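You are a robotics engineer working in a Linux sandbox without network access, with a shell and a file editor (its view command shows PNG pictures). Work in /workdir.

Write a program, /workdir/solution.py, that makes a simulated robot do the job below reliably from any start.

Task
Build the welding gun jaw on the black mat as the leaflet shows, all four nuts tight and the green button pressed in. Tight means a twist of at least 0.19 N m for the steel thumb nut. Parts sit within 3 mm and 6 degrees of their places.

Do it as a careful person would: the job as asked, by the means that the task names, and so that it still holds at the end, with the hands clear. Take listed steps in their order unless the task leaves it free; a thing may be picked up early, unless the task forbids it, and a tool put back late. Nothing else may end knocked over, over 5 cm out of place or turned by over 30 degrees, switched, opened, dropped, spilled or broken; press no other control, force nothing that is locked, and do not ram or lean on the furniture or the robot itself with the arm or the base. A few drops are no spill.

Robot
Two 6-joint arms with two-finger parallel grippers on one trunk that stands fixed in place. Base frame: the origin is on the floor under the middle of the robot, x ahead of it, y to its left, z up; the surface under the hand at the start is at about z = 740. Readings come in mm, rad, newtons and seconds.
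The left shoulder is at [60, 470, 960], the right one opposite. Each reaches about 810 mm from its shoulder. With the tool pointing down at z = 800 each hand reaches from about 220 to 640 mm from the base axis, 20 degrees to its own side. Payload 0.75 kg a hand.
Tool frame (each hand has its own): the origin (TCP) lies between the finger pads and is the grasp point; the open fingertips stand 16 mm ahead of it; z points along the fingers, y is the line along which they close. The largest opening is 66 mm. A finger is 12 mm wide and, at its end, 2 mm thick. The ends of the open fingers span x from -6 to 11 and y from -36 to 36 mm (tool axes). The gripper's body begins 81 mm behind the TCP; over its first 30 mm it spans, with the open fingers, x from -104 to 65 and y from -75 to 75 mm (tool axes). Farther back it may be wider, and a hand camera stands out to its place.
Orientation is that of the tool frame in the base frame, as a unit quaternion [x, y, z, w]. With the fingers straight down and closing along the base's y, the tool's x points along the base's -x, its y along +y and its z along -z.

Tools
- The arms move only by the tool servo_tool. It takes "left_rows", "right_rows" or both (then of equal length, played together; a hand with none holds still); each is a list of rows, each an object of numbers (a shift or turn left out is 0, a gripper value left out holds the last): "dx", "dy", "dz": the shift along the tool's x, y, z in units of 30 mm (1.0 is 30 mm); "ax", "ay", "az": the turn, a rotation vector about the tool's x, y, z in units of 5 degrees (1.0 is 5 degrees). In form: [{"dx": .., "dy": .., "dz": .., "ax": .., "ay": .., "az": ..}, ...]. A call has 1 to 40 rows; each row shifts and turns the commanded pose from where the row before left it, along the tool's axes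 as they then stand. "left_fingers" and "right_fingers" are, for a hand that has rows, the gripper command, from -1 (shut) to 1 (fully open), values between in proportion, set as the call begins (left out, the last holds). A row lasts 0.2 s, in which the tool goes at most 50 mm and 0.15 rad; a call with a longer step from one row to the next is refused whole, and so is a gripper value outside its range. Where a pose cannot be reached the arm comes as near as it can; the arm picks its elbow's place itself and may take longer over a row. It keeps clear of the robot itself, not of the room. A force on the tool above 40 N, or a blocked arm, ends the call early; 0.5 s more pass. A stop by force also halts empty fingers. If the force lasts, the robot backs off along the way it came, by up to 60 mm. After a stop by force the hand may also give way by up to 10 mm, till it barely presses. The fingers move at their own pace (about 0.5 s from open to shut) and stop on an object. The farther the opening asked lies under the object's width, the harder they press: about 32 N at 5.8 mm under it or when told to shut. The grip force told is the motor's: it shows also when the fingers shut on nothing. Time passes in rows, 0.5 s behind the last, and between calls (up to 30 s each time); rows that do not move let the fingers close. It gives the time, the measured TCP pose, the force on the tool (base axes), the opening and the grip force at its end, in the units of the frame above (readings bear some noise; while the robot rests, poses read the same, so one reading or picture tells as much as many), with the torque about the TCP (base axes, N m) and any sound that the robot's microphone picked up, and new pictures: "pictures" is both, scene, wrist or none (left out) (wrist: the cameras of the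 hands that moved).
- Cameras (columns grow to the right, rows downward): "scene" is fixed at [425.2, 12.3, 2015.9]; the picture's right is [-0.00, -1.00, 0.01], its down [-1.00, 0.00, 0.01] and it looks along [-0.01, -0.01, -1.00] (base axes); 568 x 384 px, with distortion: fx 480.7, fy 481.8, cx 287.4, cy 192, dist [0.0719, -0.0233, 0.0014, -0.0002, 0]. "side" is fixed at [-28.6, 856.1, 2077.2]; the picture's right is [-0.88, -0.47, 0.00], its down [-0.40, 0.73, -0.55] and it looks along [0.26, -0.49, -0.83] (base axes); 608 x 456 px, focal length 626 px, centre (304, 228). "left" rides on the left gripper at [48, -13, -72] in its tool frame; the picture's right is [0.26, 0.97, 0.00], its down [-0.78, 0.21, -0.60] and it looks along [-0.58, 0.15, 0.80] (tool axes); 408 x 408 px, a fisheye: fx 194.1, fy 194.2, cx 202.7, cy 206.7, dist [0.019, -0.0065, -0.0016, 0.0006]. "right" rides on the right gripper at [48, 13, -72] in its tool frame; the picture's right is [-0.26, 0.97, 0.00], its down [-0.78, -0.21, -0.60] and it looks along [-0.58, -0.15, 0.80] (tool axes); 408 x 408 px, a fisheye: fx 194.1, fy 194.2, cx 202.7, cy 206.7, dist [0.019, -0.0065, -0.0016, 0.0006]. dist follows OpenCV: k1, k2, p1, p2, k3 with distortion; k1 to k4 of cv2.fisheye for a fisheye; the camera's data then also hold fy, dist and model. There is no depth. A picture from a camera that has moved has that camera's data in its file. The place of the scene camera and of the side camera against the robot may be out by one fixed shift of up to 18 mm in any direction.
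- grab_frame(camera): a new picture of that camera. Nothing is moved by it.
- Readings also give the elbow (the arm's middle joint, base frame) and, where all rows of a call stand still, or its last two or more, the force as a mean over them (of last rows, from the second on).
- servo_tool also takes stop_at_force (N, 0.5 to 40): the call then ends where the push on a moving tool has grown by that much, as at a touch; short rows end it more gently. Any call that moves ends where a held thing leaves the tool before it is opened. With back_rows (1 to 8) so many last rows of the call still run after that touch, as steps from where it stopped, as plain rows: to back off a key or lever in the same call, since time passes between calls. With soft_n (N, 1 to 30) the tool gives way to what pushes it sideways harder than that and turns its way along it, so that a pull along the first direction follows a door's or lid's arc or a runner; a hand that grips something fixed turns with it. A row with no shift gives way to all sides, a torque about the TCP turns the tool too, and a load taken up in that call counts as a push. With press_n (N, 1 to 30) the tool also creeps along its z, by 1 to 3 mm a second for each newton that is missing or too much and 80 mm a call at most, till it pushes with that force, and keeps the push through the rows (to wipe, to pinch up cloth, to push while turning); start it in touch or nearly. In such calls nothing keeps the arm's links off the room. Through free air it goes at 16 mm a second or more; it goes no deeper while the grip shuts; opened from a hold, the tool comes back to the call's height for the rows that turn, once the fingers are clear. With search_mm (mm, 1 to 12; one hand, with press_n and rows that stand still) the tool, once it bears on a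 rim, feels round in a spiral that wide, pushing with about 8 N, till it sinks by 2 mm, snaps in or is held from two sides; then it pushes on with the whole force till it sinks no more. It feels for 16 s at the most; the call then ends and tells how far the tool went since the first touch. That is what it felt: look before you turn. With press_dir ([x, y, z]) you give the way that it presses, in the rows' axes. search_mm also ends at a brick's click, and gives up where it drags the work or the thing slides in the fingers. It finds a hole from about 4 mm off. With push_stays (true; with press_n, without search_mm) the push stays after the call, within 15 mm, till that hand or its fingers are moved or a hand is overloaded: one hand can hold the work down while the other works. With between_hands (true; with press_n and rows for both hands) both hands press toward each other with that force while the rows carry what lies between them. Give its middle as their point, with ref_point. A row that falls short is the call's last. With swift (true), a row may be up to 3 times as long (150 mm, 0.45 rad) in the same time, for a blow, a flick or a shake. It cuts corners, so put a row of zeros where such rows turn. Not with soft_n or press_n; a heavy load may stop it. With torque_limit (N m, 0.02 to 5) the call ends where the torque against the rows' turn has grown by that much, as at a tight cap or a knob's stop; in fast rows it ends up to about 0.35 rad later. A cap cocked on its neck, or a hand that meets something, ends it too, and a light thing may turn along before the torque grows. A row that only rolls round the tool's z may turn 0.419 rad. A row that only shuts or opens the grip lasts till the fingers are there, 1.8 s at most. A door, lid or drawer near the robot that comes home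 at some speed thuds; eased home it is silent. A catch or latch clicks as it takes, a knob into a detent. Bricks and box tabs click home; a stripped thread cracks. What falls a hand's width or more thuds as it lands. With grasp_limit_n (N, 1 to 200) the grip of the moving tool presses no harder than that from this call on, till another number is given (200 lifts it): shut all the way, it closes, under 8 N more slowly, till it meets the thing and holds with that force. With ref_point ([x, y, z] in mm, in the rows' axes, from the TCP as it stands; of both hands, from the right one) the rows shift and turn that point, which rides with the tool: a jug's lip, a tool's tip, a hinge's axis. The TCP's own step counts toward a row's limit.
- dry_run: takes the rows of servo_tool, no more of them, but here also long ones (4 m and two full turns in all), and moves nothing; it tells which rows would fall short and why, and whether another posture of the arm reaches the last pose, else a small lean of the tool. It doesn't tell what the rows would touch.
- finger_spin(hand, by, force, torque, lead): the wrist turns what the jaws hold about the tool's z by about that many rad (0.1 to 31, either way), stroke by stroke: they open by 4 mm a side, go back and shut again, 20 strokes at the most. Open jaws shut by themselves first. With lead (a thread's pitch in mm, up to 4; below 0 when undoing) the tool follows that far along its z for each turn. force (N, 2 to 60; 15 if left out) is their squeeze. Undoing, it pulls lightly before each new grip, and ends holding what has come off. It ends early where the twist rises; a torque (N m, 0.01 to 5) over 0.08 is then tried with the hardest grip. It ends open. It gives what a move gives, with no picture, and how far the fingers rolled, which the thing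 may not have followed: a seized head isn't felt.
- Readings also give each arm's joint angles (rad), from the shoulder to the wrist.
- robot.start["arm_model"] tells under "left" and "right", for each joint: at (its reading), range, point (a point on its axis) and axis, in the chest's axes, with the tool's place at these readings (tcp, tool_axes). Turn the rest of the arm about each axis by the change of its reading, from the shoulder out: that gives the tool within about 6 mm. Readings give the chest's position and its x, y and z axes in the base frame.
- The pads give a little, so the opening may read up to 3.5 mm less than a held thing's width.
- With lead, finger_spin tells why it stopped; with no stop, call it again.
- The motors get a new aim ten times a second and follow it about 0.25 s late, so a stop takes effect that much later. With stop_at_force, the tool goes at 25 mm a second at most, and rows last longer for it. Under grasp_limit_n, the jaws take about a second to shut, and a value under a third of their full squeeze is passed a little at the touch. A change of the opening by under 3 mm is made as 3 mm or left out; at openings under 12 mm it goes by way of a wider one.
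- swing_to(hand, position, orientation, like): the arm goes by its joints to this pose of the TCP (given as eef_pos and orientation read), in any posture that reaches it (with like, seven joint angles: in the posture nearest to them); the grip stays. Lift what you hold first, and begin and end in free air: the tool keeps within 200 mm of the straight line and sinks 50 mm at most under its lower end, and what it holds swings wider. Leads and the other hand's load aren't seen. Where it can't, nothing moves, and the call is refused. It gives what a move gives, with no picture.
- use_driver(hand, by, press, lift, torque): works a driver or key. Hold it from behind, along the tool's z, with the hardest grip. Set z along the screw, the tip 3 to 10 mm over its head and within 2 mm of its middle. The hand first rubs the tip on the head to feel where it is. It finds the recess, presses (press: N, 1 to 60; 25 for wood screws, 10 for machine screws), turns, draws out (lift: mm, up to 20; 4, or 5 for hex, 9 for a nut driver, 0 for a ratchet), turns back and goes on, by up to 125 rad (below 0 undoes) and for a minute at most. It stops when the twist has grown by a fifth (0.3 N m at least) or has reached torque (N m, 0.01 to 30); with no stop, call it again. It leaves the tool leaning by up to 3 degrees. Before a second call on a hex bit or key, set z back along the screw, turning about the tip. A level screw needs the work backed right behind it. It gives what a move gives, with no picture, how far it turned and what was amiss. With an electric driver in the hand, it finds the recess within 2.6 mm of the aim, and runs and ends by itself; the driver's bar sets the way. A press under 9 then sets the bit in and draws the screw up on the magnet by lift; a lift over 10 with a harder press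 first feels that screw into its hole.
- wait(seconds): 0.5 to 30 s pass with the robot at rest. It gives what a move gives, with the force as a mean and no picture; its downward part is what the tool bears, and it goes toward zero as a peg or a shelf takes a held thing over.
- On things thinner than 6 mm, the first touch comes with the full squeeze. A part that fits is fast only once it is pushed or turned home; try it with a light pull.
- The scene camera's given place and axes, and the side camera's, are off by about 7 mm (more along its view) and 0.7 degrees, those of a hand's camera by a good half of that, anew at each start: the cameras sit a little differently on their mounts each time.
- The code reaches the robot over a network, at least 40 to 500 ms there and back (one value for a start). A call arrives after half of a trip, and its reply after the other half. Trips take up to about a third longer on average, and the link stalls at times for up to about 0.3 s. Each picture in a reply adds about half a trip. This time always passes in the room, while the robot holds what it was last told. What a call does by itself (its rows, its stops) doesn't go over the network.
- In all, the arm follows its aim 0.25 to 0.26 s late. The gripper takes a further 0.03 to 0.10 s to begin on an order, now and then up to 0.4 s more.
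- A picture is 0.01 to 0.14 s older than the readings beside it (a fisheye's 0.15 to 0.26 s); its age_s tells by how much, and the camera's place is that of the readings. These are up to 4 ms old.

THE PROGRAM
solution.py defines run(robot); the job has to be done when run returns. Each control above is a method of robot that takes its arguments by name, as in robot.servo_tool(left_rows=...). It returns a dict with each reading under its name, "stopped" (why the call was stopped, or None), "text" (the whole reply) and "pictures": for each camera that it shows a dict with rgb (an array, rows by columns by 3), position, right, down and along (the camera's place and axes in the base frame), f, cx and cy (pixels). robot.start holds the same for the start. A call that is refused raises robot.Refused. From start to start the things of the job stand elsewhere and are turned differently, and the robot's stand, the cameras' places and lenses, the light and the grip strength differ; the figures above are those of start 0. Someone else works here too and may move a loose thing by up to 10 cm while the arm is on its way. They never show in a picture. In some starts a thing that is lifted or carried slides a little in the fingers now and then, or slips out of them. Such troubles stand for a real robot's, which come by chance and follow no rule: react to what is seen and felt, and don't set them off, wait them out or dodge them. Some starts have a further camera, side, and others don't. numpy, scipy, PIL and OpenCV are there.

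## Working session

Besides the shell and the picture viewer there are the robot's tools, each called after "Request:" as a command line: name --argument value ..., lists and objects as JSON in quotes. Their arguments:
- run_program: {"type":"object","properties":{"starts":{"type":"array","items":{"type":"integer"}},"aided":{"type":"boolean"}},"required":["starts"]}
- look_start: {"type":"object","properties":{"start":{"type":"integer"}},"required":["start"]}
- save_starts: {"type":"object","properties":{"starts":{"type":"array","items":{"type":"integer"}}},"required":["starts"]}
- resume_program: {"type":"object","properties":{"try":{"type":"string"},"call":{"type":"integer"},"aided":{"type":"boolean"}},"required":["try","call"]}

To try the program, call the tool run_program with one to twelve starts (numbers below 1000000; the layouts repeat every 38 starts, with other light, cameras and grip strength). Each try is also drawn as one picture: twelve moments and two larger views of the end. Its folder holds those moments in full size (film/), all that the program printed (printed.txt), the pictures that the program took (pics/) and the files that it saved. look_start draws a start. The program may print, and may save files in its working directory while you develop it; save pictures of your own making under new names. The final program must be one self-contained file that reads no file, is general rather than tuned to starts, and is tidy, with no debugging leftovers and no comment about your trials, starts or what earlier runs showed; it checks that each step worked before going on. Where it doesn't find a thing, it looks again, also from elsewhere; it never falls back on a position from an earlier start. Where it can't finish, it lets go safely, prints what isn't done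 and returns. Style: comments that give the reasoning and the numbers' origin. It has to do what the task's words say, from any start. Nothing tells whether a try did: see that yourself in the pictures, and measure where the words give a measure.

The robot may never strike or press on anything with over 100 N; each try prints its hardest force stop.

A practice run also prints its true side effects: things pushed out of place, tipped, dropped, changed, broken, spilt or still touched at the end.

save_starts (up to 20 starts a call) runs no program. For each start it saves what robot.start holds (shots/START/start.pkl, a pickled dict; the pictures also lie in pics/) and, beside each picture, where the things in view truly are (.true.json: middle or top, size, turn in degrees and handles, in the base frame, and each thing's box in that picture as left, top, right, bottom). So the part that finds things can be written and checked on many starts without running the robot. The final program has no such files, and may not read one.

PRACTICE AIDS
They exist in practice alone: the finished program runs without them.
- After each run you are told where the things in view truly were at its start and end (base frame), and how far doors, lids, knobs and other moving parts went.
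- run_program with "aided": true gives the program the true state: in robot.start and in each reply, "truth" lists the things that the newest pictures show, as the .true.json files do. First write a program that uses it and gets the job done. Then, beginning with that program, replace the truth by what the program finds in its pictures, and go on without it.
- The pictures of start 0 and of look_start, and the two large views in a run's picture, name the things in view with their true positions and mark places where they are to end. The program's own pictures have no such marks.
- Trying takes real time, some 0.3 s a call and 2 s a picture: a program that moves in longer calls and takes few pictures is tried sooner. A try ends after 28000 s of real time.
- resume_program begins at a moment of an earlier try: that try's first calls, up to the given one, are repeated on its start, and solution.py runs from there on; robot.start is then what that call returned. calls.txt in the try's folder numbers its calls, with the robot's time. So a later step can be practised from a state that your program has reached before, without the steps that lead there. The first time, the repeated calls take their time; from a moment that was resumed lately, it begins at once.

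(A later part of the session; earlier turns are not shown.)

```bash
cd /workdir; wc -l src/*; cat mk.py; cat dv.py; cat x4.py
```

```text
   265 src/a_geometry.py
   155 src/b_camera.py
   116 src/c_parts.py
   223 src/d_belief.py
   297 src/e_arm.py
   122 src/f_eyes.py
   489 src/g_finder.py
   247 src/h_planner.py
   256 src/i_hands.py
   483 src/j_build.py
  2653 total
"""python3 mk.py exp_file  -> solution.py = src/* + exp_file"""
import glob,sys,runpy
src=''.join(open(f).read() for f in sorted(glob.glob('/workdir/src/*.py')))
for f in sys.argv[1:]: src+='\n\n'+open(f).read()
open('/workdir/solution.py','w').write(src)
runpy.run_path('/workdir/solution.py')['run'];print('built')
# dev harness: logs, overlays, checkpoints for resume
import pickle,time,os,re,sys,traceback,glob,copyreg
np.set_printoptions(precision=2,suppress=True,linewidth=170)
KINDS={k.name:k for k in list(globals().values()) if isinstance(k,Kind)}
class Dev:
    calls=0;n=0;B=None;log=None;t=0
def say(*a):
    if Dev.log is None: Dev.log=open('log.txt','w')
    print(f'[{Dev.calls} {Dev.t:.0f}s]',*a,file=Dev.log,flush=True)
def extra(r): return ' | '.join(l for l in r['text'].split('\n') if not re.match(r'(left|right|chest|time)[_ :]',l))
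def d6(v): return np.r_[v[:3],v[3:]/DEG]
class Counted:
    def __init__(s,r): s.r=r;s.start=r.start;s.Refused=r.Refused
    def __getattr__(s,n):
        def f(**k):
            if n!='dry_run': Dev.calls+=1
            r=getattr(s.r,n)(**k);Dev.t=r.get('time',Dev.t)
            if extra(r) or r.get('stopped'): say('   REPLY',n,r.get('stopped'),extra(r)[:400])
            return r
        return f
class PK(pickle.Pickler):
    def persistent_id(s,o):
        if isinstance(o,Kind) and o.name in KINDS: return('k',o.name)
        if isinstance(o,Shape):
            for k in KINDS.values():
                if k.shape is o: return('s',k.name)
        if isinstance(o,Counted): return('r',0)
        if isinstance(o,type) and globals().get(o.__name__) is o and o.__module__==Kind.__module__: return('c',o.__name__)
        if o is Tool.Errors: return('e',0)
class UP(pickle.Unpickler):
    def persistent_load(s,p):
        return {'k':lambda:KINDS[p[1]],'s':lambda:KINDS[p[1]].shape,'r':lambda:s.robot,'c':lambda:globals()[p[1]],'e':lambda:Tool.Errors}[p[0]]()
def checkpoint(B,tag=''):
    for a in B.arms: a.reply={k:v for k,v in a.reply.items() if k!='pictures'}
    B.scene.answers=None
    PK(open(f'ck_{Dev.calls}_{Dev.t:.1f}.pkl','wb')).dump((B,Dev.calls,[[round(x,3) for x in B.last['%s_joint angles'%h]] for h in('left','right')] if hasattr(B,'last') else None));tag and say('CHECKPOINT',tag)
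def restore(robot):
    t=robot.start['time']
    if t<1: return None
    fs=sorted(glob.glob(f'/workdir/runs/*/ck_*_{t:.1f}.pkl'),key=os.path.getmtime)
    if not fs:
        fs=sorted(glob.glob(f'/workdir/runs/*/ck_*.pkl'),key=lambda f:abs(float(f[:-4].split('_')[-1])-t))[:6]
    best=None
    for f in fs:
        u=UP(open(f,'rb'));u.robot=robot;B,c,_=u.load();e=sum(abs(a.angles(robot.start)-a.q).sum() for a in B.arms)
        if best is None or e<=best[0]: best=(e,B,c,f)
    e,B,Dev.calls,f=best;say('restored',f,e)
    upgrade(B)
    for a in B.arms: a.read(robot.start)
    return B
def overlay(S,v,tag=''):
    im=cv2.resize(v.rgb,None,fx=2,fy=2,interpolation=cv2.INTER_CUBIC)
    for _,t,L in S.sightings(v,S.things,least=1):
        for p in v.pixels(L['points'])[::2]: cv2.circle(im,tuple(np.round(((p+.5)*2-.5)*4).astype(int)),3,(0,255,0) if t is v.arm.held else (255,0,255),-1,cv2.LINE_AA,2)
    cv2.imwrite(f'o{Dev.n:03d}.jpg',im[...,::-1],[cv2.IMWRITE_JPEG_QUALITY,80]);Dev.n+=1
def spy(cls,name,after=None,before=None):
    f=getattr(cls,name)
    def g(self,*a,**k):
        if before: before(self,*a,**k)
        t=time.process_time();r=f(self,*a,**k)
        if after: after(self,r,time.process_time()-t,*a,**k)
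        return r
    setattr(cls,name,g)
def _look(s,v,dt,arm,unsure=None):
    m=v.steadied;say(f'   o{Dev.n} {arm.side[0]}',m and f'{m.share():.2f} s{m.surprise():.1f} n{len(m.sightings)}',f'F{arm.force} w{arm.width:.1f} z{arm.T[2,3]:.0f}',f'cpu{dt:.1f}');overlay(s.scene,v)
spy(Hands,'look',_look)
spy(Hands,'track',lambda s,r,dt,t,*a:(r<.7) and say(f'   track {t.kind.name} {r:.2f}'))
def _plan(s,r,dt,goals,between=(),grips=None,arms=None,grace=0):
    if not r: return say(f'  plan NONE cpu{dt:.1f}')
    f=lambda e:f"tilt {np.arccos(-e['tool'][2,2])/DEG:.0f} q6 {r['arm'].tool.solve(e['tool'])[5]/DEG:.0f} open {e['opening']:.0f} rise {e['rise']:.1f} {[b.kind.name for b in e['blockers']] or ''}" if e else ''
    say(f"  plan {r['arm'].side} g{grace} cost {r['cost']:.2f} {f(r['start'])} -> {'GOAL' if r['stop'] in goals else 'spot'} {r['stop'].T[:3,3].round()} {f(r['end'])} cpu{dt:.1f}")
spy(Planner,'plan',_plan)
spy(Finder,'confirm',lambda s,r,dt,t:say('  confirm',r,t.middle.round(),[(k.name.split()[1],round(float(m)),round(float(sh),2),round(np.arccos(T[2,2])/DEG)) for m,sh,k,T in s.answers],f'cpu{dt:.1f}'))
spy(Hands,'take_hold',lambda s,r,dt,a,t:say(f'  hold w{a.width:.1f} mid',apply(t.local,t.shape.middle)))
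def _follow(s,r,dt,path,*a,**k):
    if len(path) and s.aim is not None: Dev.moves.append(dict(side=s.side,path=np.array(path),q=s.q,cmd=s.tool.solve(s.aim),lean=s.lean.copy(),f=s.force,free=k.get('free',True),held=s.held and s.held.kind.name,call=Dev.calls,learned=s.learned+s.droop))
Dev.moves=[]
spy(Arm,'follow',_follow)
spy(Hands,'search',lambda s,r,dt,*a:say('  found',r.kind.name,r.middle.round()),lambda s,k,near=None:say('  SEARCH',k.name,near))
def start(robot):
    robot=Counted(robot);Dev.B=B=restore(robot) or Builder(robot);return B
def run(robot):
    try: main(robot)
    except Exception: say(traceback.format_exc());print(traceback.format_exc()[-200:]);Dev.B and checkpoint(Dev.B,'fail')
    pickle.dump(Dev.moves,open('moves.pkl','wb'))
def truths(B,arm=None,names=None):
    out=[]
    for a in [B.busy or B.arms[0]]:
        for t in a.reply.get('truth') or []:
            if isinstance(t,dict) and norm((np.array(t['centre'])-B.base.middle)[:2])<170 and t not in out: out.append(t)
    for t in out:
        if names is None or names in t['name']: say('    TRUE',t['name'],apply(inverse(B.base.T),t['centre']).round(1),'yaw',t['yaw'],'tilt',t['tilt'],'foot/top',np.array(t['foot_top_z'])-742.3)

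def upgrade(B):
    for a in B.arms: a.tool.__dict__.setdefault('payload',0.);a.__dict__.setdefault('held_width',a.width);a.__dict__.setdefault('calibrated',True)
    B.__dict__.setdefault('lost',[]);B.__dict__.setdefault('found_at',flat_pose(125,50,2.6,np.pi));B.__dict__.setdefault('upset',False)
    for old,new in zip(B.seats,leaflet_steps()):
        keep=dict(thing=old.thing,done=getattr(old,'done',old.thing is not None),place=getattr(old,'place',old.T),twist=getattr(old,'twist',0));old.__dict__.clear();old.__dict__.update(new.__dict__);old.__dict__.update(keep)
    B.seats[7].on=B.seats[6];B.seats[8].on=B.seats[5]
def _check(s,r,dt,seat):
    t=seat.thing;say('  RESULT',apply(t.local,t.shape.middle)-apply(seat.place,t.shape.middle),'z',t.local[2,3].round(1),'tilt',(np.arccos(min(1,abs(t.local[2,2])))/DEG).round(1),'base',s.base.T[:2,3],round(heading(s.base.T)/DEG,1))
    truths(s,names=seat.kind.name.split()[-1] if seat.kind not in(STRAIGHT,HOOKED) else seat.kind.name.split()[0])
spy(Builder,'check',_check)
def _tr(self,*a): say('  TROUBLE',*a);Exception.__init__(self,*a)
Trouble.__init__=_tr
def _work(s,seat):
    if Dev.seat is not seat or seat.thing and seat.home: checkpoint(s);say('SEAT',s.seats.index(seat),seat.kind.name)
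    Dev.seat=seat
Dev.seat=None
spy(Builder,'work_at',None,_work)
spy(Builder,'slide',lambda s,r,dt,h,g,w:say('  slide',r,d6(gap(s.base.T,s.scene.one(MAT).T@g))),lambda s,h,g,w:(checkpoint(s),say('SLIDE',d6(gap(s.base.T,s.scene.one(MAT).T@g)))))
spy(Builder,'workplace',lambda s,r,dt:say('  workplace',r is not None and d6(gap(s.base.T,r)),f'cpu{dt:.1f}'))
spy(Builder,'survey',lambda B,r,dt:say([(t.kind.name.split()[-1],t.middle.round().astype(int).tolist()) for t in B.scene.things],'LACK',[k.name for k in B.scene.lacking(MOVABLE)]))
spy(Fitting,'look',lambda s,r,dt,*a:say(f'     gate {s.gate} h {s.height:.1f} miss',d6(s.miss)[[0,1,3,4,5]]))
spy(Fitting,'wobble',None,lambda s,h:say('     wobble'))
def allnuts(B,arm):
    out={}
    for t in arm.reply.get('truth') or []:
        if 'nut' in t['name'] and t['centre'][2]>780:
            p=apply(inverse(B.base.T),t['centre']);out[min(STUDS,key=lambda k:norm(p[:2]-STUDS[k]))]=(int(t['yaw']),int(t['foot_top_z'][0]))
        if 'handle' in t['name']: out['top']=(int(t['yaw']),t['tilt'],t['foot_top_z'])
    return dict(sorted(out.items())) or ''
spy(Screwing,'longest_stroke',lambda s,r,dt:say('  stroke',r[0].side,'lean',round(np.arcsin(r[1][0,2])/DEG),'arc',round((r[2][0]-r[2][-1])/DEG),f'cpu{dt:.1f}'))
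spy(Screwing,'take_up',lambda s,r,dt,b:say(f'   foot {s.foot:.1f} miss',gap(s.tool(b[-1],s.foot),s.arm.T)[:3].round(1),'base',s.base.T[:2,3].round(1),round(heading(s.base.T)/DEG,1)))
spy(Screwing,'stroke',lambda s,r,dt,t,l:say(f'   made {(r[0][0]-r[0][-1])/DEG:.0f} M{r[1]:.2f} F{s.arm.force} w{s.arm.width}',s.arm.reply[s.arm.side+'_grip_force']))
spy(Screwing,'tighten',lambda s,r,dt:say(f'  TIGHT {r:.2f} foot {s.foot-s.seat.home:.1f}'))
spy(Screwing,'look',lambda s,r,dt:allnuts(s.builder,s.arm) and say('    TRUE',allnuts(s.builder,s.arm)))
def main(robot):
    B=start(robot);t=time.process_time()
    try: B.build()
    except Trouble as e: B.upset=True;say('GAVE UP',e);print('gave up',e);checkpoint(B,'fail')
    B.lost=[];B.leave();say('DONE',B.undone(),'cpu',time.process_time()-t);print('end',round(Dev.t),B.undone()[:3],[round(s.twist,2) for s in B.seats[15:19]])
```

```bash
cd /workdir; cat src/a_geometry.py src/b_camera.py src/c_parts.py
```

```text
import itertools

import cv2
import numpy as np
from scipy.spatial import ConvexHull

# ----------------------------------------------------------------------------------------------
# Rigid motions. Lengths are mm, angles rad, poses 4 x 4 matrices.
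# ----------------------------------------------------------------------------------------------
X, Y, Z = np.eye(3)
DEG = np.pi / 180
TABLE = 740.0  # the bench top, from the task's description


def norm(v):
    return np.linalg.norm(v, axis=-1)


def unit(v):
    v = np.asarray(v, float)
    return v / (norm(v)[..., None] + 1e-12)


def wrap(angle):
    return (angle + np.pi) % (2 * np.pi) - np.pi


def rot(v):
    return cv2.Rodrigues(np.asarray(v, float))[0]


def rotvec(R):
    v = np.array([R[2, 1] - R[1, 2], R[0, 2] - R[2, 0], R[1, 0] - R[0, 1]]) / 2
    s, c = norm(v), (np.trace(R[:3, :3]) - 1) / 2
    if s < 1e-6 and c < 0:
        return cv2.Rodrigues(np.ascontiguousarray(R[:3, :3]))[0].ravel()
    return v * (np.arctan2(s, c) / s if s > 1e-12 else 1.0)


def angle_between(a, b):
    return np.arctan2(norm(np.cross(a, b)), np.dot(a, b))


def turn_onto(a, b):
    """The least rotation that takes direction a onto b."""
    axis = np.cross(a, b)
    if norm(axis) < 1e-9:
        axis = np.cross(a, X if abs(unit(a)[0]) < 0.9 else Y)
    return rot(unit(axis) * angle_between(a, b))


def pose(p=(0, 0, 0), R=None):
    T = np.eye(4)
    T[:3, 3] = p
    if R is not None:
        T[:3, :3] = R
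    return T


def flat_pose(x, y, z, yaw=0.0):
    return pose((x, y, z), rot(Z * yaw))


def inverse(T):
    return pose(-T[:3, :3].T @ T[:3, 3], T[:3, :3].T)


def apply(T, points):
    return np.asarray(points, float) @ T[:3, :3].T + T[:3, 3]


def shifted(T, by):
    return pose(T[:3, 3] + by, T[:3, :3])


def nudged(T, step):
    """T shifted by step[:3] and turned by step[3:] about its own origin, in the outer axes."""
    return pose(T[:3, 3] + step[:3], rot(step[3:]) @ T[:3, :3])


def gap(T, U):
    """The step for which nudged(T, step) is U."""
    return np.r_[U[:3, 3] - T[:3, 3], rotvec(U[:3, :3] @ T[:3, :3].T)]


def heading(T):
    return np.arctan2(T[1, 0], T[0, 0])


def cross_matrix(v):
    return np.array([[0, -v[2], v[1]], [v[2], 0, -v[0]], [-v[1], v[0], 0.0]])


# ----------------------------------------------------------------------------------------------
# Shapes: unions of convex solids, with the lines that a camera sees of them.
# ----------------------------------------------------------------------------------------------
class Piece:
    """One convex solid or one mark on a face.

    planes: rows (n, d), inside where n.x <= d.   creases: rows (point, tangent, n1, n2) along the
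    edges between two faces.   limbs: rows (axis point, axis, radius) of round walls, whose outline
    depends on the viewer.   skin: rows (point, normal) on the surface.
    """

    def __init__(self, paint, planes=None, creases=(), limbs=(), skin=(), bore=None):
        self.paint, self.planes, self.bore = paint, planes, bore
        self.creases = np.vstack(creases) if len(creases) else np.zeros((0, 12))
        self.limbs = np.vstack(limbs) if len(limbs) else np.zeros((0, 7))
        self.skin = np.vstack(skin) if len(skin) else np.zeros((0, 6))


def columns(points, *others):
    return np.hstack([points] + [np.broadcast_to(o, (len(points), np.shape(o)[-1])) for o in others])


def along(a, b, step, least=1):
    n = max(least, int(norm(b - a) / step + 0.37))
    return a + (np.arange(n)[:, None] + 0.5) / n * (b - a)


def circle(axis, n):
    u = unit(np.cross(axis, Y if abs(axis[1]) < 0.9 else X))
    a = (np.arange(n)[:, None] + 0.5) * 2 * np.pi / n
    return np.cos(a) * u + np.sin(a) * np.cross(axis, u)


def prism(lower, upper, paint, step=4.0):
    """The solid between two level, convex, anticlockwise rings of corners."""
    lower, upper = np.array(lower, float), np.array(upper, float)
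    sides = unit(np.cross(np.roll(lower, -1, 0) - lower, upper - lower))
    planes = np.vstack([np.c_[sides, (sides * lower).sum(1)], [*Z, upper[0, 2]], [*-Z, -lower[0, 2]]])
    creases, skin = [], []
    for i, side in enumerate(sides):
        j = (i + 1) % len(sides)
        for ring, face in ((lower, -Z), (upper, Z)):
            creases.append(columns(along(ring[i], ring[j], step), unit(ring[j] - ring[i]), side, face))
        creases.append(columns(along(lower[i], upper[i], step), unit(upper[i] - lower[i]), side, sides[i - 1]))
        for a in along(lower[i], upper[i], 1.5 * step):
            b = lower[j] + (upper[j] - lower[j]) * (a[2] - lower[0, 2]) / (upper[0, 2] - lower[0, 2])
            skin.append(columns(along(a, b, 1.5 * step), side))
    for ring, face in ((lower, -Z), (upper, Z)):
        low, high = ring.min(0), ring.max(0)
        grid = (along(low * X, high * X, 1.5 * step)[:, None] + along(low * Y, high * Y, 1.5 * step)).reshape(-1, 3) + low * Z
        skin.append(columns(grid[(grid @ sides.T < planes[:-2, 3] - 1).all(1)], face))
    return Piece(paint, planes, creases, skin=skin)


def slab(outline, z0, z1, paint, step=4.0):
    return prism([(x, y, z0) for x, y in outline], [(x, y, z1) for x, y in outline], paint, step)


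def rectangle(x0, x1, y0, y1, z):
    y0, y1 = sorted((y0, y1))
    return [(x0, y0, z), (x1, y0, z), (x1, y1, z), (x0, y1, z)]


def box(x0, x1, y0, y1, z0, z1, paint, step=4.0):
    return prism(rectangle(x0, x1, y0, y1, z0), rectangle(x0, x1, y0, y1, z1), paint, step)


def rod(a, b, radius, paint, rims=(True, True), step=2.5):
    a, b = np.array(a, float), np.array(b, float)
    axis = unit(b - a)
    sides = circle(axis, 10)
    planes = np.vstack([np.c_[sides, sides @ a + radius * np.cos(np.pi / 10)], [*axis, axis @ b], [*-axis, -axis @ a]])
    out = circle(axis, max(12, int(2 * np.pi * radius / step + 0.37)))
    creases, skin = [], [columns(c + radius * sides, sides) for c in along(a, b, 2 * step)]
    for end, face, has_rim in ((a, -axis, rims[0]), (b, axis, rims[1])):
        if has_rim:
            creases.append(columns(end + radius * out, np.cross(axis, out), out, face))
            skin += [columns(end + share * radius * sides, face) for share in (0.3, 0.78)]
    return Piece(paint, planes, creases, [columns(along(a, b, step, 2), axis, [radius])], skin)


def post(x, y, z0, z1, diameter, paint, rims=(True, True)):
    return rod((x, y, z0), (x, y, z1), diameter / 2, paint, rims)


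def tube(path, radius, paint):
    return [rod(a, b, radius, paint, (False, False), 4.0) for a, b in zip(path, path[1:])]


def hole(x, y, z0, z1, diameter, through=True):
    out = circle(Z, max(12, int(np.pi * diameter / 2.5 + 0.37)))
    faces = ((z1, Z), (z0, -Z)) if through else ((z1, Z),)
    creases = [columns((x, y, z) + diameter / 2 * out, np.cross(Z, out), n, n) for z, n in faces]
    return Piece("hole", creases=creases, bore=(x, y, z0, z1, diameter / 2))


def lump(points, paint):
    """The convex hull of some points, as an obstacle without lines of its own."""
    faces = ConvexHull(points).equations * [1, 1, 1, -1]
    _, first = np.unique(np.round(faces, 4), axis=0, return_index=True)
    piece = Piece(paint, faces[first])
    piece.corners = np.array(points, float)
    return piece


class Shape:
    def __init__(self, *pieces):
        self.pieces = pieces
        self.bores = [p.bore for p in pieces if p.bore]
        self.creases = np.vstack([p.creases for p in pieces])
        self.limbs = np.vstack([p.limbs for p in pieces])
        self.crease_piece = np.concatenate([np.full(len(p.creases), i) for i, p in enumerate(pieces)])
        self.limb_piece = np.concatenate([np.full(len(p.limbs), i) for i, p in enumerate(pieces)])
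        solids = [p.planes for p in pieces if p.planes is not None]
        most = max(map(len, solids))
        self.planes = np.array([np.vstack([s, np.repeat(s[:1], most - len(s), 0)]) for s in solids])
        skin = np.vstack([p.skin for p in pieces])
        paint = np.concatenate([np.full(len(p.skin), p.paint, object) for p in pieces])
        bare = self.depth(skin[:, :3] + 0.8 * skin[:, 3:]) > 0
        for x, y, _, _, radius in self.bores:
            bare &= norm(skin[:, :2] - (x, y)) > radius + 0.7
        self.skin, self.paint = skin[bare], paint[bare]
        self.cloud = np.vstack([skin[:, :3], self.creases[:, :3]] + [getattr(p, "corners", np.zeros((0, 3))) for p in pieces])
        self.middle = (self.cloud.min(0) + self.cloud.max(0)) / 2
        self.radius = norm(self.cloud - self.middle).max()

    def depth(self, points):
        """Distance to the nearest solid, below zero inside (an underestimate off corners)."""
        heights = points @ self.planes[..., :3].reshape(-1, 3).T - self.planes[..., 3].ravel()
        return heights.reshape(len(points), *self.planes.shape[:2]).max(2).min(1)

    def sunk(self, points, depth):
        """Which points lie at least this deep in a solid (below zero: that near to one), and not in a hole."""
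        inside = self.depth(points) < -depth
        for x, y, _, _, radius in self.bores:
            inside &= norm(points[:, :2] - (x, y)) > radius + depth
        return inside

    def hides(self, points, eye, margin=-0.35):
        """Which points lie behind or in a solid as seen from eye (all in the shape's frame)."""
        hidden = np.zeros(len(points), bool)
        sight = eye - points
        share = np.clip(((self.middle - points) * sight).sum(1) / (sight ** 2).sum(1), 0, 1)
        near = norm(points + share[:, None] * sight - self.middle) < self.radius + abs(margin) + 1
        if near.any():
            normals, size = self.planes[..., :3].reshape(-1, 3).T, (near.sum(), *self.planes.shape[:2])
            room = (self.planes[..., 3].ravel() + margin - points[near] @ normals).reshape(size)
            rate = (sight[near] @ normals).reshape(size)
            share = room / np.where(np.abs(rate) < 1e-9, 1e-9, rate)
            enters = np.where(rate < -1e-9, share, 0).max(2)
            leaves = np.where(rate >= -1e-9, share, 1).min(2)
            hidden[near] = (np.maximum(enters, 0) < np.minimum(leaves, 1)).any(1)
        return hidden

    def lines(self, eye):
        """Points, tangents, outward directions, piece numbers and is-outline flags facing eye."""
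        P, T, N1, N2 = np.split(self.creases, 4, 1)
        sight = unit(eye - P)
        front1, front2 = (sight * N1).sum(1) > 0.02, (sight * N2).sum(1) > 0.02
        C, A, r = self.limbs[:, :3], self.limbs[:, 3:6], self.limbs[:, 6:]
        towards = eye - C
        towards -= (towards * A).sum(1, keepdims=True) * A
        sine = np.minimum(r / (norm(towards)[:, None] + 1e-9), 1)
        forward, aside = unit(towards) * sine, np.cross(A, unit(towards)) * np.sqrt(1 - sine ** 2)
        outside = sine[:, 0] < 0.9
        return dict(
            points=np.vstack([P, C + r * (forward + aside), C + r * (forward - aside)]),
            tangents=np.vstack([T, A, A]),
            outward=np.vstack([N1 + N2, forward + aside, forward - aside]),
            piece=np.r_[self.crease_piece, self.limb_piece, self.limb_piece],
            outline=np.r_[front1 != front2, outside, outside],
            facing=np.r_[front1 | front2, outside, outside])


# ----------------------------------------------------------------------------------------------
# Pictures
# ----------------------------------------------------------------------------------------------
def some(table, keep):
    return {name: column[keep] for name, column in table.items()}


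def log_colours(rgb):
    logs = np.log(rgb.astype(np.float32) + 8)
    return logs @ np.array([[1, -1, 0], [0, -1, 1], [1 / 3] * 3], np.float32).T


def edge_field(tones, clarity):
    """Clarity times (cos, sin) of twice the edge's direction at each pixel, thinned to the edge's middle."""
    gx, gy = (cv2.Sobel(tones, cv2.CV_32F, dx, 1 - dx, ksize=3) / 8 for dx in (1, 0))
    xx, yy, xy = (gx * gx).sum(-1), (gy * gy).sum(-1), (gx * gy).sum(-1)
    power = xx + yy + 1e-6
    weight = clarity(np.sqrt(power)) / cv2.dilate(power, np.ones((3, 3)))
    return np.stack([(xx - yy) * weight, 2 * xy * weight], -1).astype(np.float32)


def doubled(directions):
    x, y = np.moveaxis(directions, -1, 0)
    return np.stack([x * x - y * y, 2 * x * y], -1)


class View:
    """A picture with its lens and its pose T (columns: right, down, along)."""
    # Brightness and two colour differences; colour counts double, since shadows hardly change it.
    MIX = np.array([[0.33, 0.34, 0.33], [1.0, 0.0, -1.0], [-0.6, 1.2, -0.6]], np.float32)

    def __init__(self, picture):
        self.rgb = np.asarray(picture["rgb"])
        self.told = pose(picture["position"], self.nearest_rotation(picture))
        self.frame = None  # the filter's estimate of the pose, once there is one
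        self.used = set()  # the things whose edges in this picture the filter has had
        self.focal = np.array([picture["f"], picture.get("fy", picture["f"])])
        self.centre = np.array([picture["cx"], picture["cy"]])
        self.fisheye = picture.get("model") == "fisheye"
        self.dist = np.asarray(picture.get("dist", np.zeros(5)), float)
        self.screens = []  # (shape, pose in the camera's frame, margin) of the camera's own gripper
        self.tones = self.rgb.astype(np.float32) @ self.MIX.T
        # Most of a picture is even, so its usual slope is the grain that an edge has to stand out of.
        middle = cv2.blur(self.tones[40:200, 100:300], (3, 1))
        self.grain = float(np.percentile(norm(middle[2:] - middle[:-2]) / 2, 40))

    @staticmethod
    def nearest_rotation(picture):
        u, _, vt = np.linalg.svd(np.array([picture["right"], picture["down"], picture["along"]], float).T)
        return u @ vt

    @property
    def T(self):
        return self.told if self.frame is None else self.frame.T

    @property
    def eye(self):
        return self.T[:3, 3]

    def pixels(self, points):
        T = self.T
        q = (points - T[:3, 3]) @ T[:3, :3]
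        k = self.dist
        if self.fisheye:
            r = np.hypot(q[..., 0], q[..., 1]) + 1e-9
            t = np.minimum(np.arctan2(r, q[..., 2]), 1.5)
            t2 = t * t
            xy = q[..., :2] * (t * (1 + t2 * (k[0] + t2 * (k[1] + t2 * (k[2] + t2 * k[3])))) / r)[..., None]
        else:
            x, y = (np.clip(q[..., i] / np.maximum(q[..., 2], 1), -1.2, 1.2) for i in (0, 1))
            r2 = x * x + y * y
            s = 1 + r2 * (k[0] + r2 * (k[1] + r2 * k[4]))
            xy = np.stack([x * s + 2 * k[2] * x * y + k[3] * (r2 + 2 * x * x),
                           y * s + k[2] * (r2 + 2 * y * y) + 2 * k[3] * x * y], -1)
        return xy * self.focal + self.centre

    def rays(self, pixels):
        xy, k = (np.asarray(pixels, float) - self.centre) / self.focal, self.dist
        if self.fisheye:
            r = t = norm(xy) + 1e-9
            for _ in range(5):
                t2 = t * t
                t = r / (1 + t2 * (k[0] + t2 * (k[1] + t2 * (k[2] + t2 * k[3]))))
            q = np.concatenate([xy * (np.sin(t) / r)[..., None], np.cos(t)[..., None]], -1)
        else:
            bare = xy
            for _ in range(5):
                r2 = (bare ** 2).sum(-1, keepdims=True)
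                bare = xy / (1 + r2 * (k[0] + r2 * (k[1] + r2 * k[4])))
            q = unit(np.concatenate([bare, np.ones_like(bare[..., :1])], -1))
        return q @ self.T[:3, :3].T

    def on_level(self, pixels, z):
        rays = self.rays(pixels)
        return self.eye + rays * ((z - self.eye[2]) / np.minimum(rays[..., 2], -0.02))[..., None]

    def inside(self, pixels, border=3):
        height, width = self.rgb.shape[:2]
        ok = ((pixels > border) & (pixels < (width - 1 - border, height - 1 - border))).all(-1)
        if self.fisheye:  # the lens's image circle ends 62 degrees off its axis
            ok &= norm((pixels - self.centre) / self.focal) < 1.07 - border / self.focal[0]
        return ok

    def sees(self, points, others=()):
        """Which points are in the picture and not behind the gripper or one of others (shape, pose)."""
        ok = self.inside(self.pixels(points))
        screens = [(shape, self.T @ T, margin) for shape, T, margin in self.screens]
        for shape, T, margin in screens + [(shape, T, -0.35) for shape, T in others]:
            if ok.any():
                back = inverse(T)
                ok[ok] = ~shape.hides(apply(back, points[ok]), apply(back, self.eye), margin)
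        return ok

    def lines_of(self, shape, T):
        """The lines of a shape at pose T that face this camera, in the base frame."""
        lines = shape.lines(apply(inverse(T), self.eye))
        lines.update(points=apply(T, lines["points"]), tangents=lines["tangents"] @ T[:3, :3].T, outward=lines["outward"] @ T[:3, :3].T)
        return some(lines, lines["facing"] & (norm(np.cross(lines["tangents"], unit(lines["points"] - self.eye))) > 0.2))

    def across(self, points, tangents):
        """Pixels, their lines' normals in the picture, and px along that normal per mm of shift."""
        at = self.pixels(points)
        slopes = (self.pixels(points[:, None] + 0.05 * np.eye(3)) - at[:, None]) / 0.05
        run = unit(np.einsum("nij,ni->nj", slopes, tangents))
        normals = run[:, ::-1] * (1, -1)
        return at, normals, np.einsum("nij,nj->ni", slopes, normals)

    @staticmethod
    def sample(image, pixels):
        flat = pixels.reshape(-1, 2).astype(np.float32)
        count = len(flat)
        flat = np.vstack([flat, np.zeros((-count % 256 or 0, 2), np.float32)]).reshape(-1, 256, 2)
        if not count:
            return np.zeros(pixels.shape[:-1] + image.shape[2:], image.dtype)
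        values = cv2.remap(image, flat, None, cv2.INTER_LINEAR, borderMode=cv2.BORDER_REPLICATE)
        return values.reshape(-1, *image.shape[2:])[:count].reshape(pixels.shape[:-1] + image.shape[2:])

    def edges_near(self, at, normals, reach, most=3):
        """Offsets (px) and clarity (0 to 1) of the clearest edges that cross each normal within reach."""
        steps = np.arange(-2 * int(reach) - 4, 2 * int(reach) + 5) / 2
        spots = at[:, None] + steps[:, None] * normals[:, None]
        run = normals[:, None, ::-1] * (1, -1)
        profile = sum(self.sample(self.tones, spots + k * run) for k in (-1, 0, 1)) / 3
        slope = norm(profile[:, 3:] - profile[:, :-3]) / 1.5
        steps = (steps[3:] + steps[:-3]) / 2
        before, here, after = slope[:, :-2], slope[:, 1:-1], slope[:, 2:]
        peaks = np.where((here >= before) & (here > after), here, 0)
        exact = steps[1:-1] + 0.25 * (before - after) / np.minimum(before - 2 * here + after, -1e-6)
        order = np.argsort(-peaks, 1)[:, :most]
        return np.take_along_axis(exact, order, 1), self.clarity(np.take_along_axis(peaks, order, 1))

    def clarity(self, slope):
        return np.clip((slope - 1.0 - 1.8 * self.grain) / (7 + 2 * self.grain), 0, 1)


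# ----------------------------------------------------------------------------------------------
# The parts, as measured in hand-camera pictures. Rounded edges make small parts look about 0.4 mm
# thinner than they are; the sizes here are the ones that a picture shows. A part's frame has its
# origin under its main hole; when built in, x points to the robot's right, y away from it, z up.
# ----------------------------------------------------------------------------------------------
STUDS = dict(A=(0.0, 0.0), B=(95.0, 0.0), P=(120.0, 50.0), C=(-5.0, 100.0))
LEVER_HOLE, BUTTON_HOLE = (120.0, 100.0), (50.0, 95.0)
LONG, SHORT = 62.0, 57.0  # the tops of studs A and B, which take a washer under the nut, and of P and C
PLATE = [(-25, -16.6), (130, -16.6), (147.8, 1.2), (147.8, 66.6), (95.3, 119), (-10, 119), (-25, 104)]
TRAY_PEGS = [(-85 + 50 * k, 12) for k in range(3)] + [(-86, -38.5)] + [(-80 + 53 * k, -90) for k in range(4)]
TRAY_STANDS = [(-75, 75, 25), (0, 75, 25), (75, 75, 15), (75, 20, 15)]  # bars: middle and half length


class Kind:
    """A sort of thing. rests: the rotations in which it lies still on a level top.

    Turned parts have a profile of (z0, z1, diameter) steps; any turn about their z is as good as another.
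    """

    def __init__(self, name, pieces, count=1, profile=None, grips=(), two_faced=False, rests=(np.eye(3),), mass=0.0):
        self.name, self.count, self.profile, self.grips, self.two_faced, self.mass = name, count, profile, grips, two_faced, mass
        self.shape = Shape(*pieces)
        self.rests = list(rests)
        self.height = self.shape.cloud[:, 2].max()

    def resting(self, R, x, y, level):
        """The pose with rotation R whose middle is over (x, y) and whose lowest point is on level."""
        middle = R @ self.shape.middle
        return pose((x - middle[0], y - middle[1], level - (self.shape.cloud @ R[2]).min()), R)


def turned(name, count, profile, bore, paint, leans):
    """A turned part; leans are the angles of its axis from upright at which it rests."""
    widest = max(profile, key=lambda step: step[2])
    pieces = [post(0, 0, z0, z1, d, paint, (True, d == widest[2])) for z0, z1, d in profile]
    pieces += [hole(0, 0, 0, profile[-1][1], bore)] if bore else []
    return Kind(name, pieces, count, profile, two_faced=len(profile) == 1, rests=[rot(Y * a * DEG) for a in leans])


def copper(path, tip):
    """A bent copper tube at half the block's height, and the brass tip at its end."""
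    path = [np.array([x, y, 9.0]) for x, y in path + [tip]]
    return tube(path[:-1], 7.8, "copper") + tube(path[-2:], 7.3, "brass")


def sheet_on_stand(width, height, lean):
    """A sheet that leans back from its lower edge; only its own four edges count as lines."""
    depth = height * np.sin(lean)
    wedge = prism(rectangle(-width / 2, width / 2, 0, depth + 30, 0),
                  rectangle(-width / 2, width / 2, depth, depth + 2, height * np.cos(lean)), "paper", 12)
    wedge.creases = wedge.creases[wedge.creases[:, :3] @ wedge.planes[0, :3] > -0.1]
    return wedge


# Grips of the parts that are not turned: a point between the pads, the width there, the axis along which the
# pads close, and a cost. One that costs 1 or more is off the centre of mass, and only good for shifting the part.
BASE = Kind("base plate", [slab(PLATE, 0, 8, "blue")] + [post(*xy, 8, LONG if name in "AB" else SHORT, 7.4, "steel") for name, xy in STUDS.items()])
MAT = Kind("mat", [box(-175, 175, -90, 90, 0, 1.8, "black", 9)])
TRAY = Kind("tray", [box(-110, 110, -115, 115, 0, 17.6, "grey", 7), hole(-25, -38.4, 0, 17.6, 6.7, False),
                     hole(45, -38.4, 0, 17.6, 12.7, False)] + [post(x, y, 17.6, 23.3, 6.2, "grey", (False, True)) for x, y in TRAY_PEGS]
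            + [box(x - 6, x + 6, y - half, y + half, 17.6, 25.8, "grey") for x, y, half in TRAY_STANDS])
RACK = Kind("rack", [box(x - 6, x + 6, -48, 48, 0, 12, "grey") for x in (-30, 30)] + [box(-24, 24, -3, 3, 0, 6, "grey")])
LEAFLET = Kind("leaflet", [sheet_on_stand(420, 297, 30 * DEG)])
STRIP = Kind("brown strip", [box(-65, 65, -14.9, 14.9, 0, 6, "brown"), hole(-47.5, 0, 0, 6, 14.2), hole(47.5, 0, 0, 6, 14.2)],
             2, grips=[((x, 0, 3), 30, Y, abs(x) / 150) for x in (0, -12, 12)], two_faced=True)
STRAIGHT = Kind("straight arm", [box(-17.4, 135, -14.9, 14.9, 0, 17.6, "steel"), hole(0, 0, 0, 17.6, 13.8), hole(95, 0, 0, 17.6, 13.8)]
                + copper([(135, 0), (252, 0), (261, 4), (264, 13)], (264, 27)), grips=[((106, 0, 9), 30, Y, 0), ((80, 0, 9), 30, Y, 1), ((126, 0, 9), 30, Y, 1)], mass=0.42)
HOOKED = Kind("hooked arm", [slab([(-71, -16), (31, -16), (35, -12), (35, 12), (31, 16), (-71, 16), (-75, 12), (-75, -12)], 0, 17.6, "steel"),
                             hole(0, 0, 0, 17.6, 18.6), box(-11, 11, 15, 60, 0, 5.8, "steel"), hole(0, 50, 0, 5.8, 6.3)]
              + copper([(35, 0), (52, 2), (80, 28), (96, 35), (114, 37), (130, 31), (140, 20), (141, 8)], (141, -7)),
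              grips=[((23, 0, 9), 32, Y, 0), ((0, 31, 3), 22, X, 1)], mass=0.4)
CYLINDER = Kind("air cylinder", [box(16, 26, -13.5, 13.5, 0, 27.4, "black", 3), box(26, 77, -12.3, 12.3, 1.4, 26, "steel", 3),
                                 box(77, 87.5, -13.5, 13.5, 0, 27.4, "black", 3), post(0, 0, 0, 11.5, 21.8, "black"), hole(0, 0, 0, 11.5, 9.6),
                                 post(125, 0, 12, 20, 17, "steel"), hole(125, 0, 12, 20, 8), rod((87.5, 0, 15), (117, 0, 15), 2.9, "steel", (False, False))],
                grips=[((x, 0, 14), 25, Y, abs(x - 52) / 100) for x in (52, 44, 60)], rests=[rot(X * a * np.pi / 2) for a in (0, 1, -1, 2)], mass=0.12)
TOP = Kind("handle plate", [slab(PLATE, 0, 7.7, "blue"), box(31.4, 86.6, 39, 57.2, 7.7, 38.5, "black"), hole(*BUTTON_HOLE, 0, 7.7, 12.2)]
           + [hole(x, y, 0, 7.7, 8.6) for x, y in STUDS.values()], grips=[((59, 48, 23), 19, Y, 0), ((59, 48, 23), 55.5, X, 0.4)], mass=0.4)
WHITE_WASHER = turned("white washer", 2, [(0, 6, 48)], 18.4, "white", [0])
BROWN_WASHER = turned("brown washer", 2, [(0, 5, 24)], 9, "brown", [0])
BUSH = turned("brass bush", 1, [(0, 29.5, 17.5)], 8.6, "brass", [0, 90])
SLEEVE = turned("white sleeve", 2, [(0, 29.7, 12.7)], 8, "white", [0, 90])
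SPACER = turned("black spacer", 1, [(0, 17.6, 17.5)], 9, "black", [0, 90])
NUT = turned("thumb nut", 4, [(0, 4.6, 17), (4.6, 15.4, 24.2)], 9, "steel", [0, 90, 180])
PIN = turned("link pin", 1, [(0, 14, 5.6), (14, 22.6, 13.6)], None, "steel", [0, 74, 90, 180])
BUTTON = turned("green button", 1, [(0, 6.8, 11.3), (6.8, 17, 19.6)], None, "green", [0, 90, 180])
SMALL = (BUSH, SLEEVE, SPACER, NUT, PIN, BUTTON, WHITE_WASHER, BROWN_WASHER)
MOVABLE = SMALL + (STRIP, STRAIGHT, HOOKED, CYLINDER, TOP)

# The gripper in the tool frame, measured from its own camera and from the other hand's. The
# fingers (y from half the opening) taper to a tip 10 mm wide whose middle is at x = 3.4.
TIP_Z, PAD_X = 17.8, 3.4
FINGERS = {side: Shape(prism(rectangle(-22.1, 19.8, side * 5.6, side * 26.8, -40), rectangle(-1.5, 8.3, 0, side * 1.9, TIP_Z), "black", 2.5),
                       rod((16.7, side * 6, -48.5), (16.7, side * 25.7, -48.5), 10.7, "black"),
                       box(-29, 21, side * 5.6, side * 26, -75, -40, "black", 8)) for side in (1, -1)}
BODY = Shape(box(-23, 23, -47, 47, -81, -64, "black", 9), box(-23, 23, -75, 75, -111, -81, "black", 9),
             box(-25, 25, -25, 25, -215, -111, "black", 12), box(-108, -23, -24, 24, -138, -78, "black", 12))
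LENS_BOX = Shape(box(-12, 12, -12, 12, -24, -1, "black", 6))
# The robot's own platform and its arms' feet in the base frame, as far out as dry_run keeps the hands from them.
PLATFORM = Shape(box(-300, 168, -610, 610, 770, 834, "black", 60), *(box(-50, 168, y - 175, y + 175, 834, 850, "black", 60) for y in (-470, 470)))

# How each paint looks beside the bench's wood: log(red / green), log(blue / green) and log brightness,
# less the wood's. Given are a face that looks up, a wall in the shade, and the scatter about them.
PAINTS = dict(
    wood=((0, 0, 0.08), (0.03, -0.04, -0.45), (0.04, 0.06, 0.15)),
    black=((-0.18, 0.29, -0.75), (0, 0.05, -1.9), (0.08, 0.14, 0.22)),
    blue=((-0.45, 0.6, -0.2), (-0.65, 0.72, -1.5), (0.13, 0.1, 0.25)),
    brass=((0, -0.42, 0), (0.18, -0.85, -0.9), (0.1, 0.17, 0.3)),
    brown=((0.15, 0.13, -0.38), (0.2, 0.03, -1.1), (0.07, 0.08, 0.2)),
    copper=((0.29, -0.16, -0.1), (0.37, -0.24, -0.7), (0.09, 0.11, 0.3)),
    green=((-0.97, -0.29, -0.5), (-0.66, -0.46, -1.3), (0.25, 0.18, 0.3)),
    grey=((-0.22, 0.32, 0.08), (-0.12, 0.23, -0.9), (0.04, 0.06, 0.15)),
    steel=((-0.21, 0.3, 0.42), (-0.03, 0.08, -0.55), (0.06, 0.09, 0.25)),
    white=((-0.2, 0.28, 0.4), (-0.1, 0.19, -0.35), (0.05, 0.07, 0.2)),
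    paper=((-0.12, 0.17, 0.1), (-0.3, 0.35, -0.7), (0.08, 0.09, 0.25)))
```

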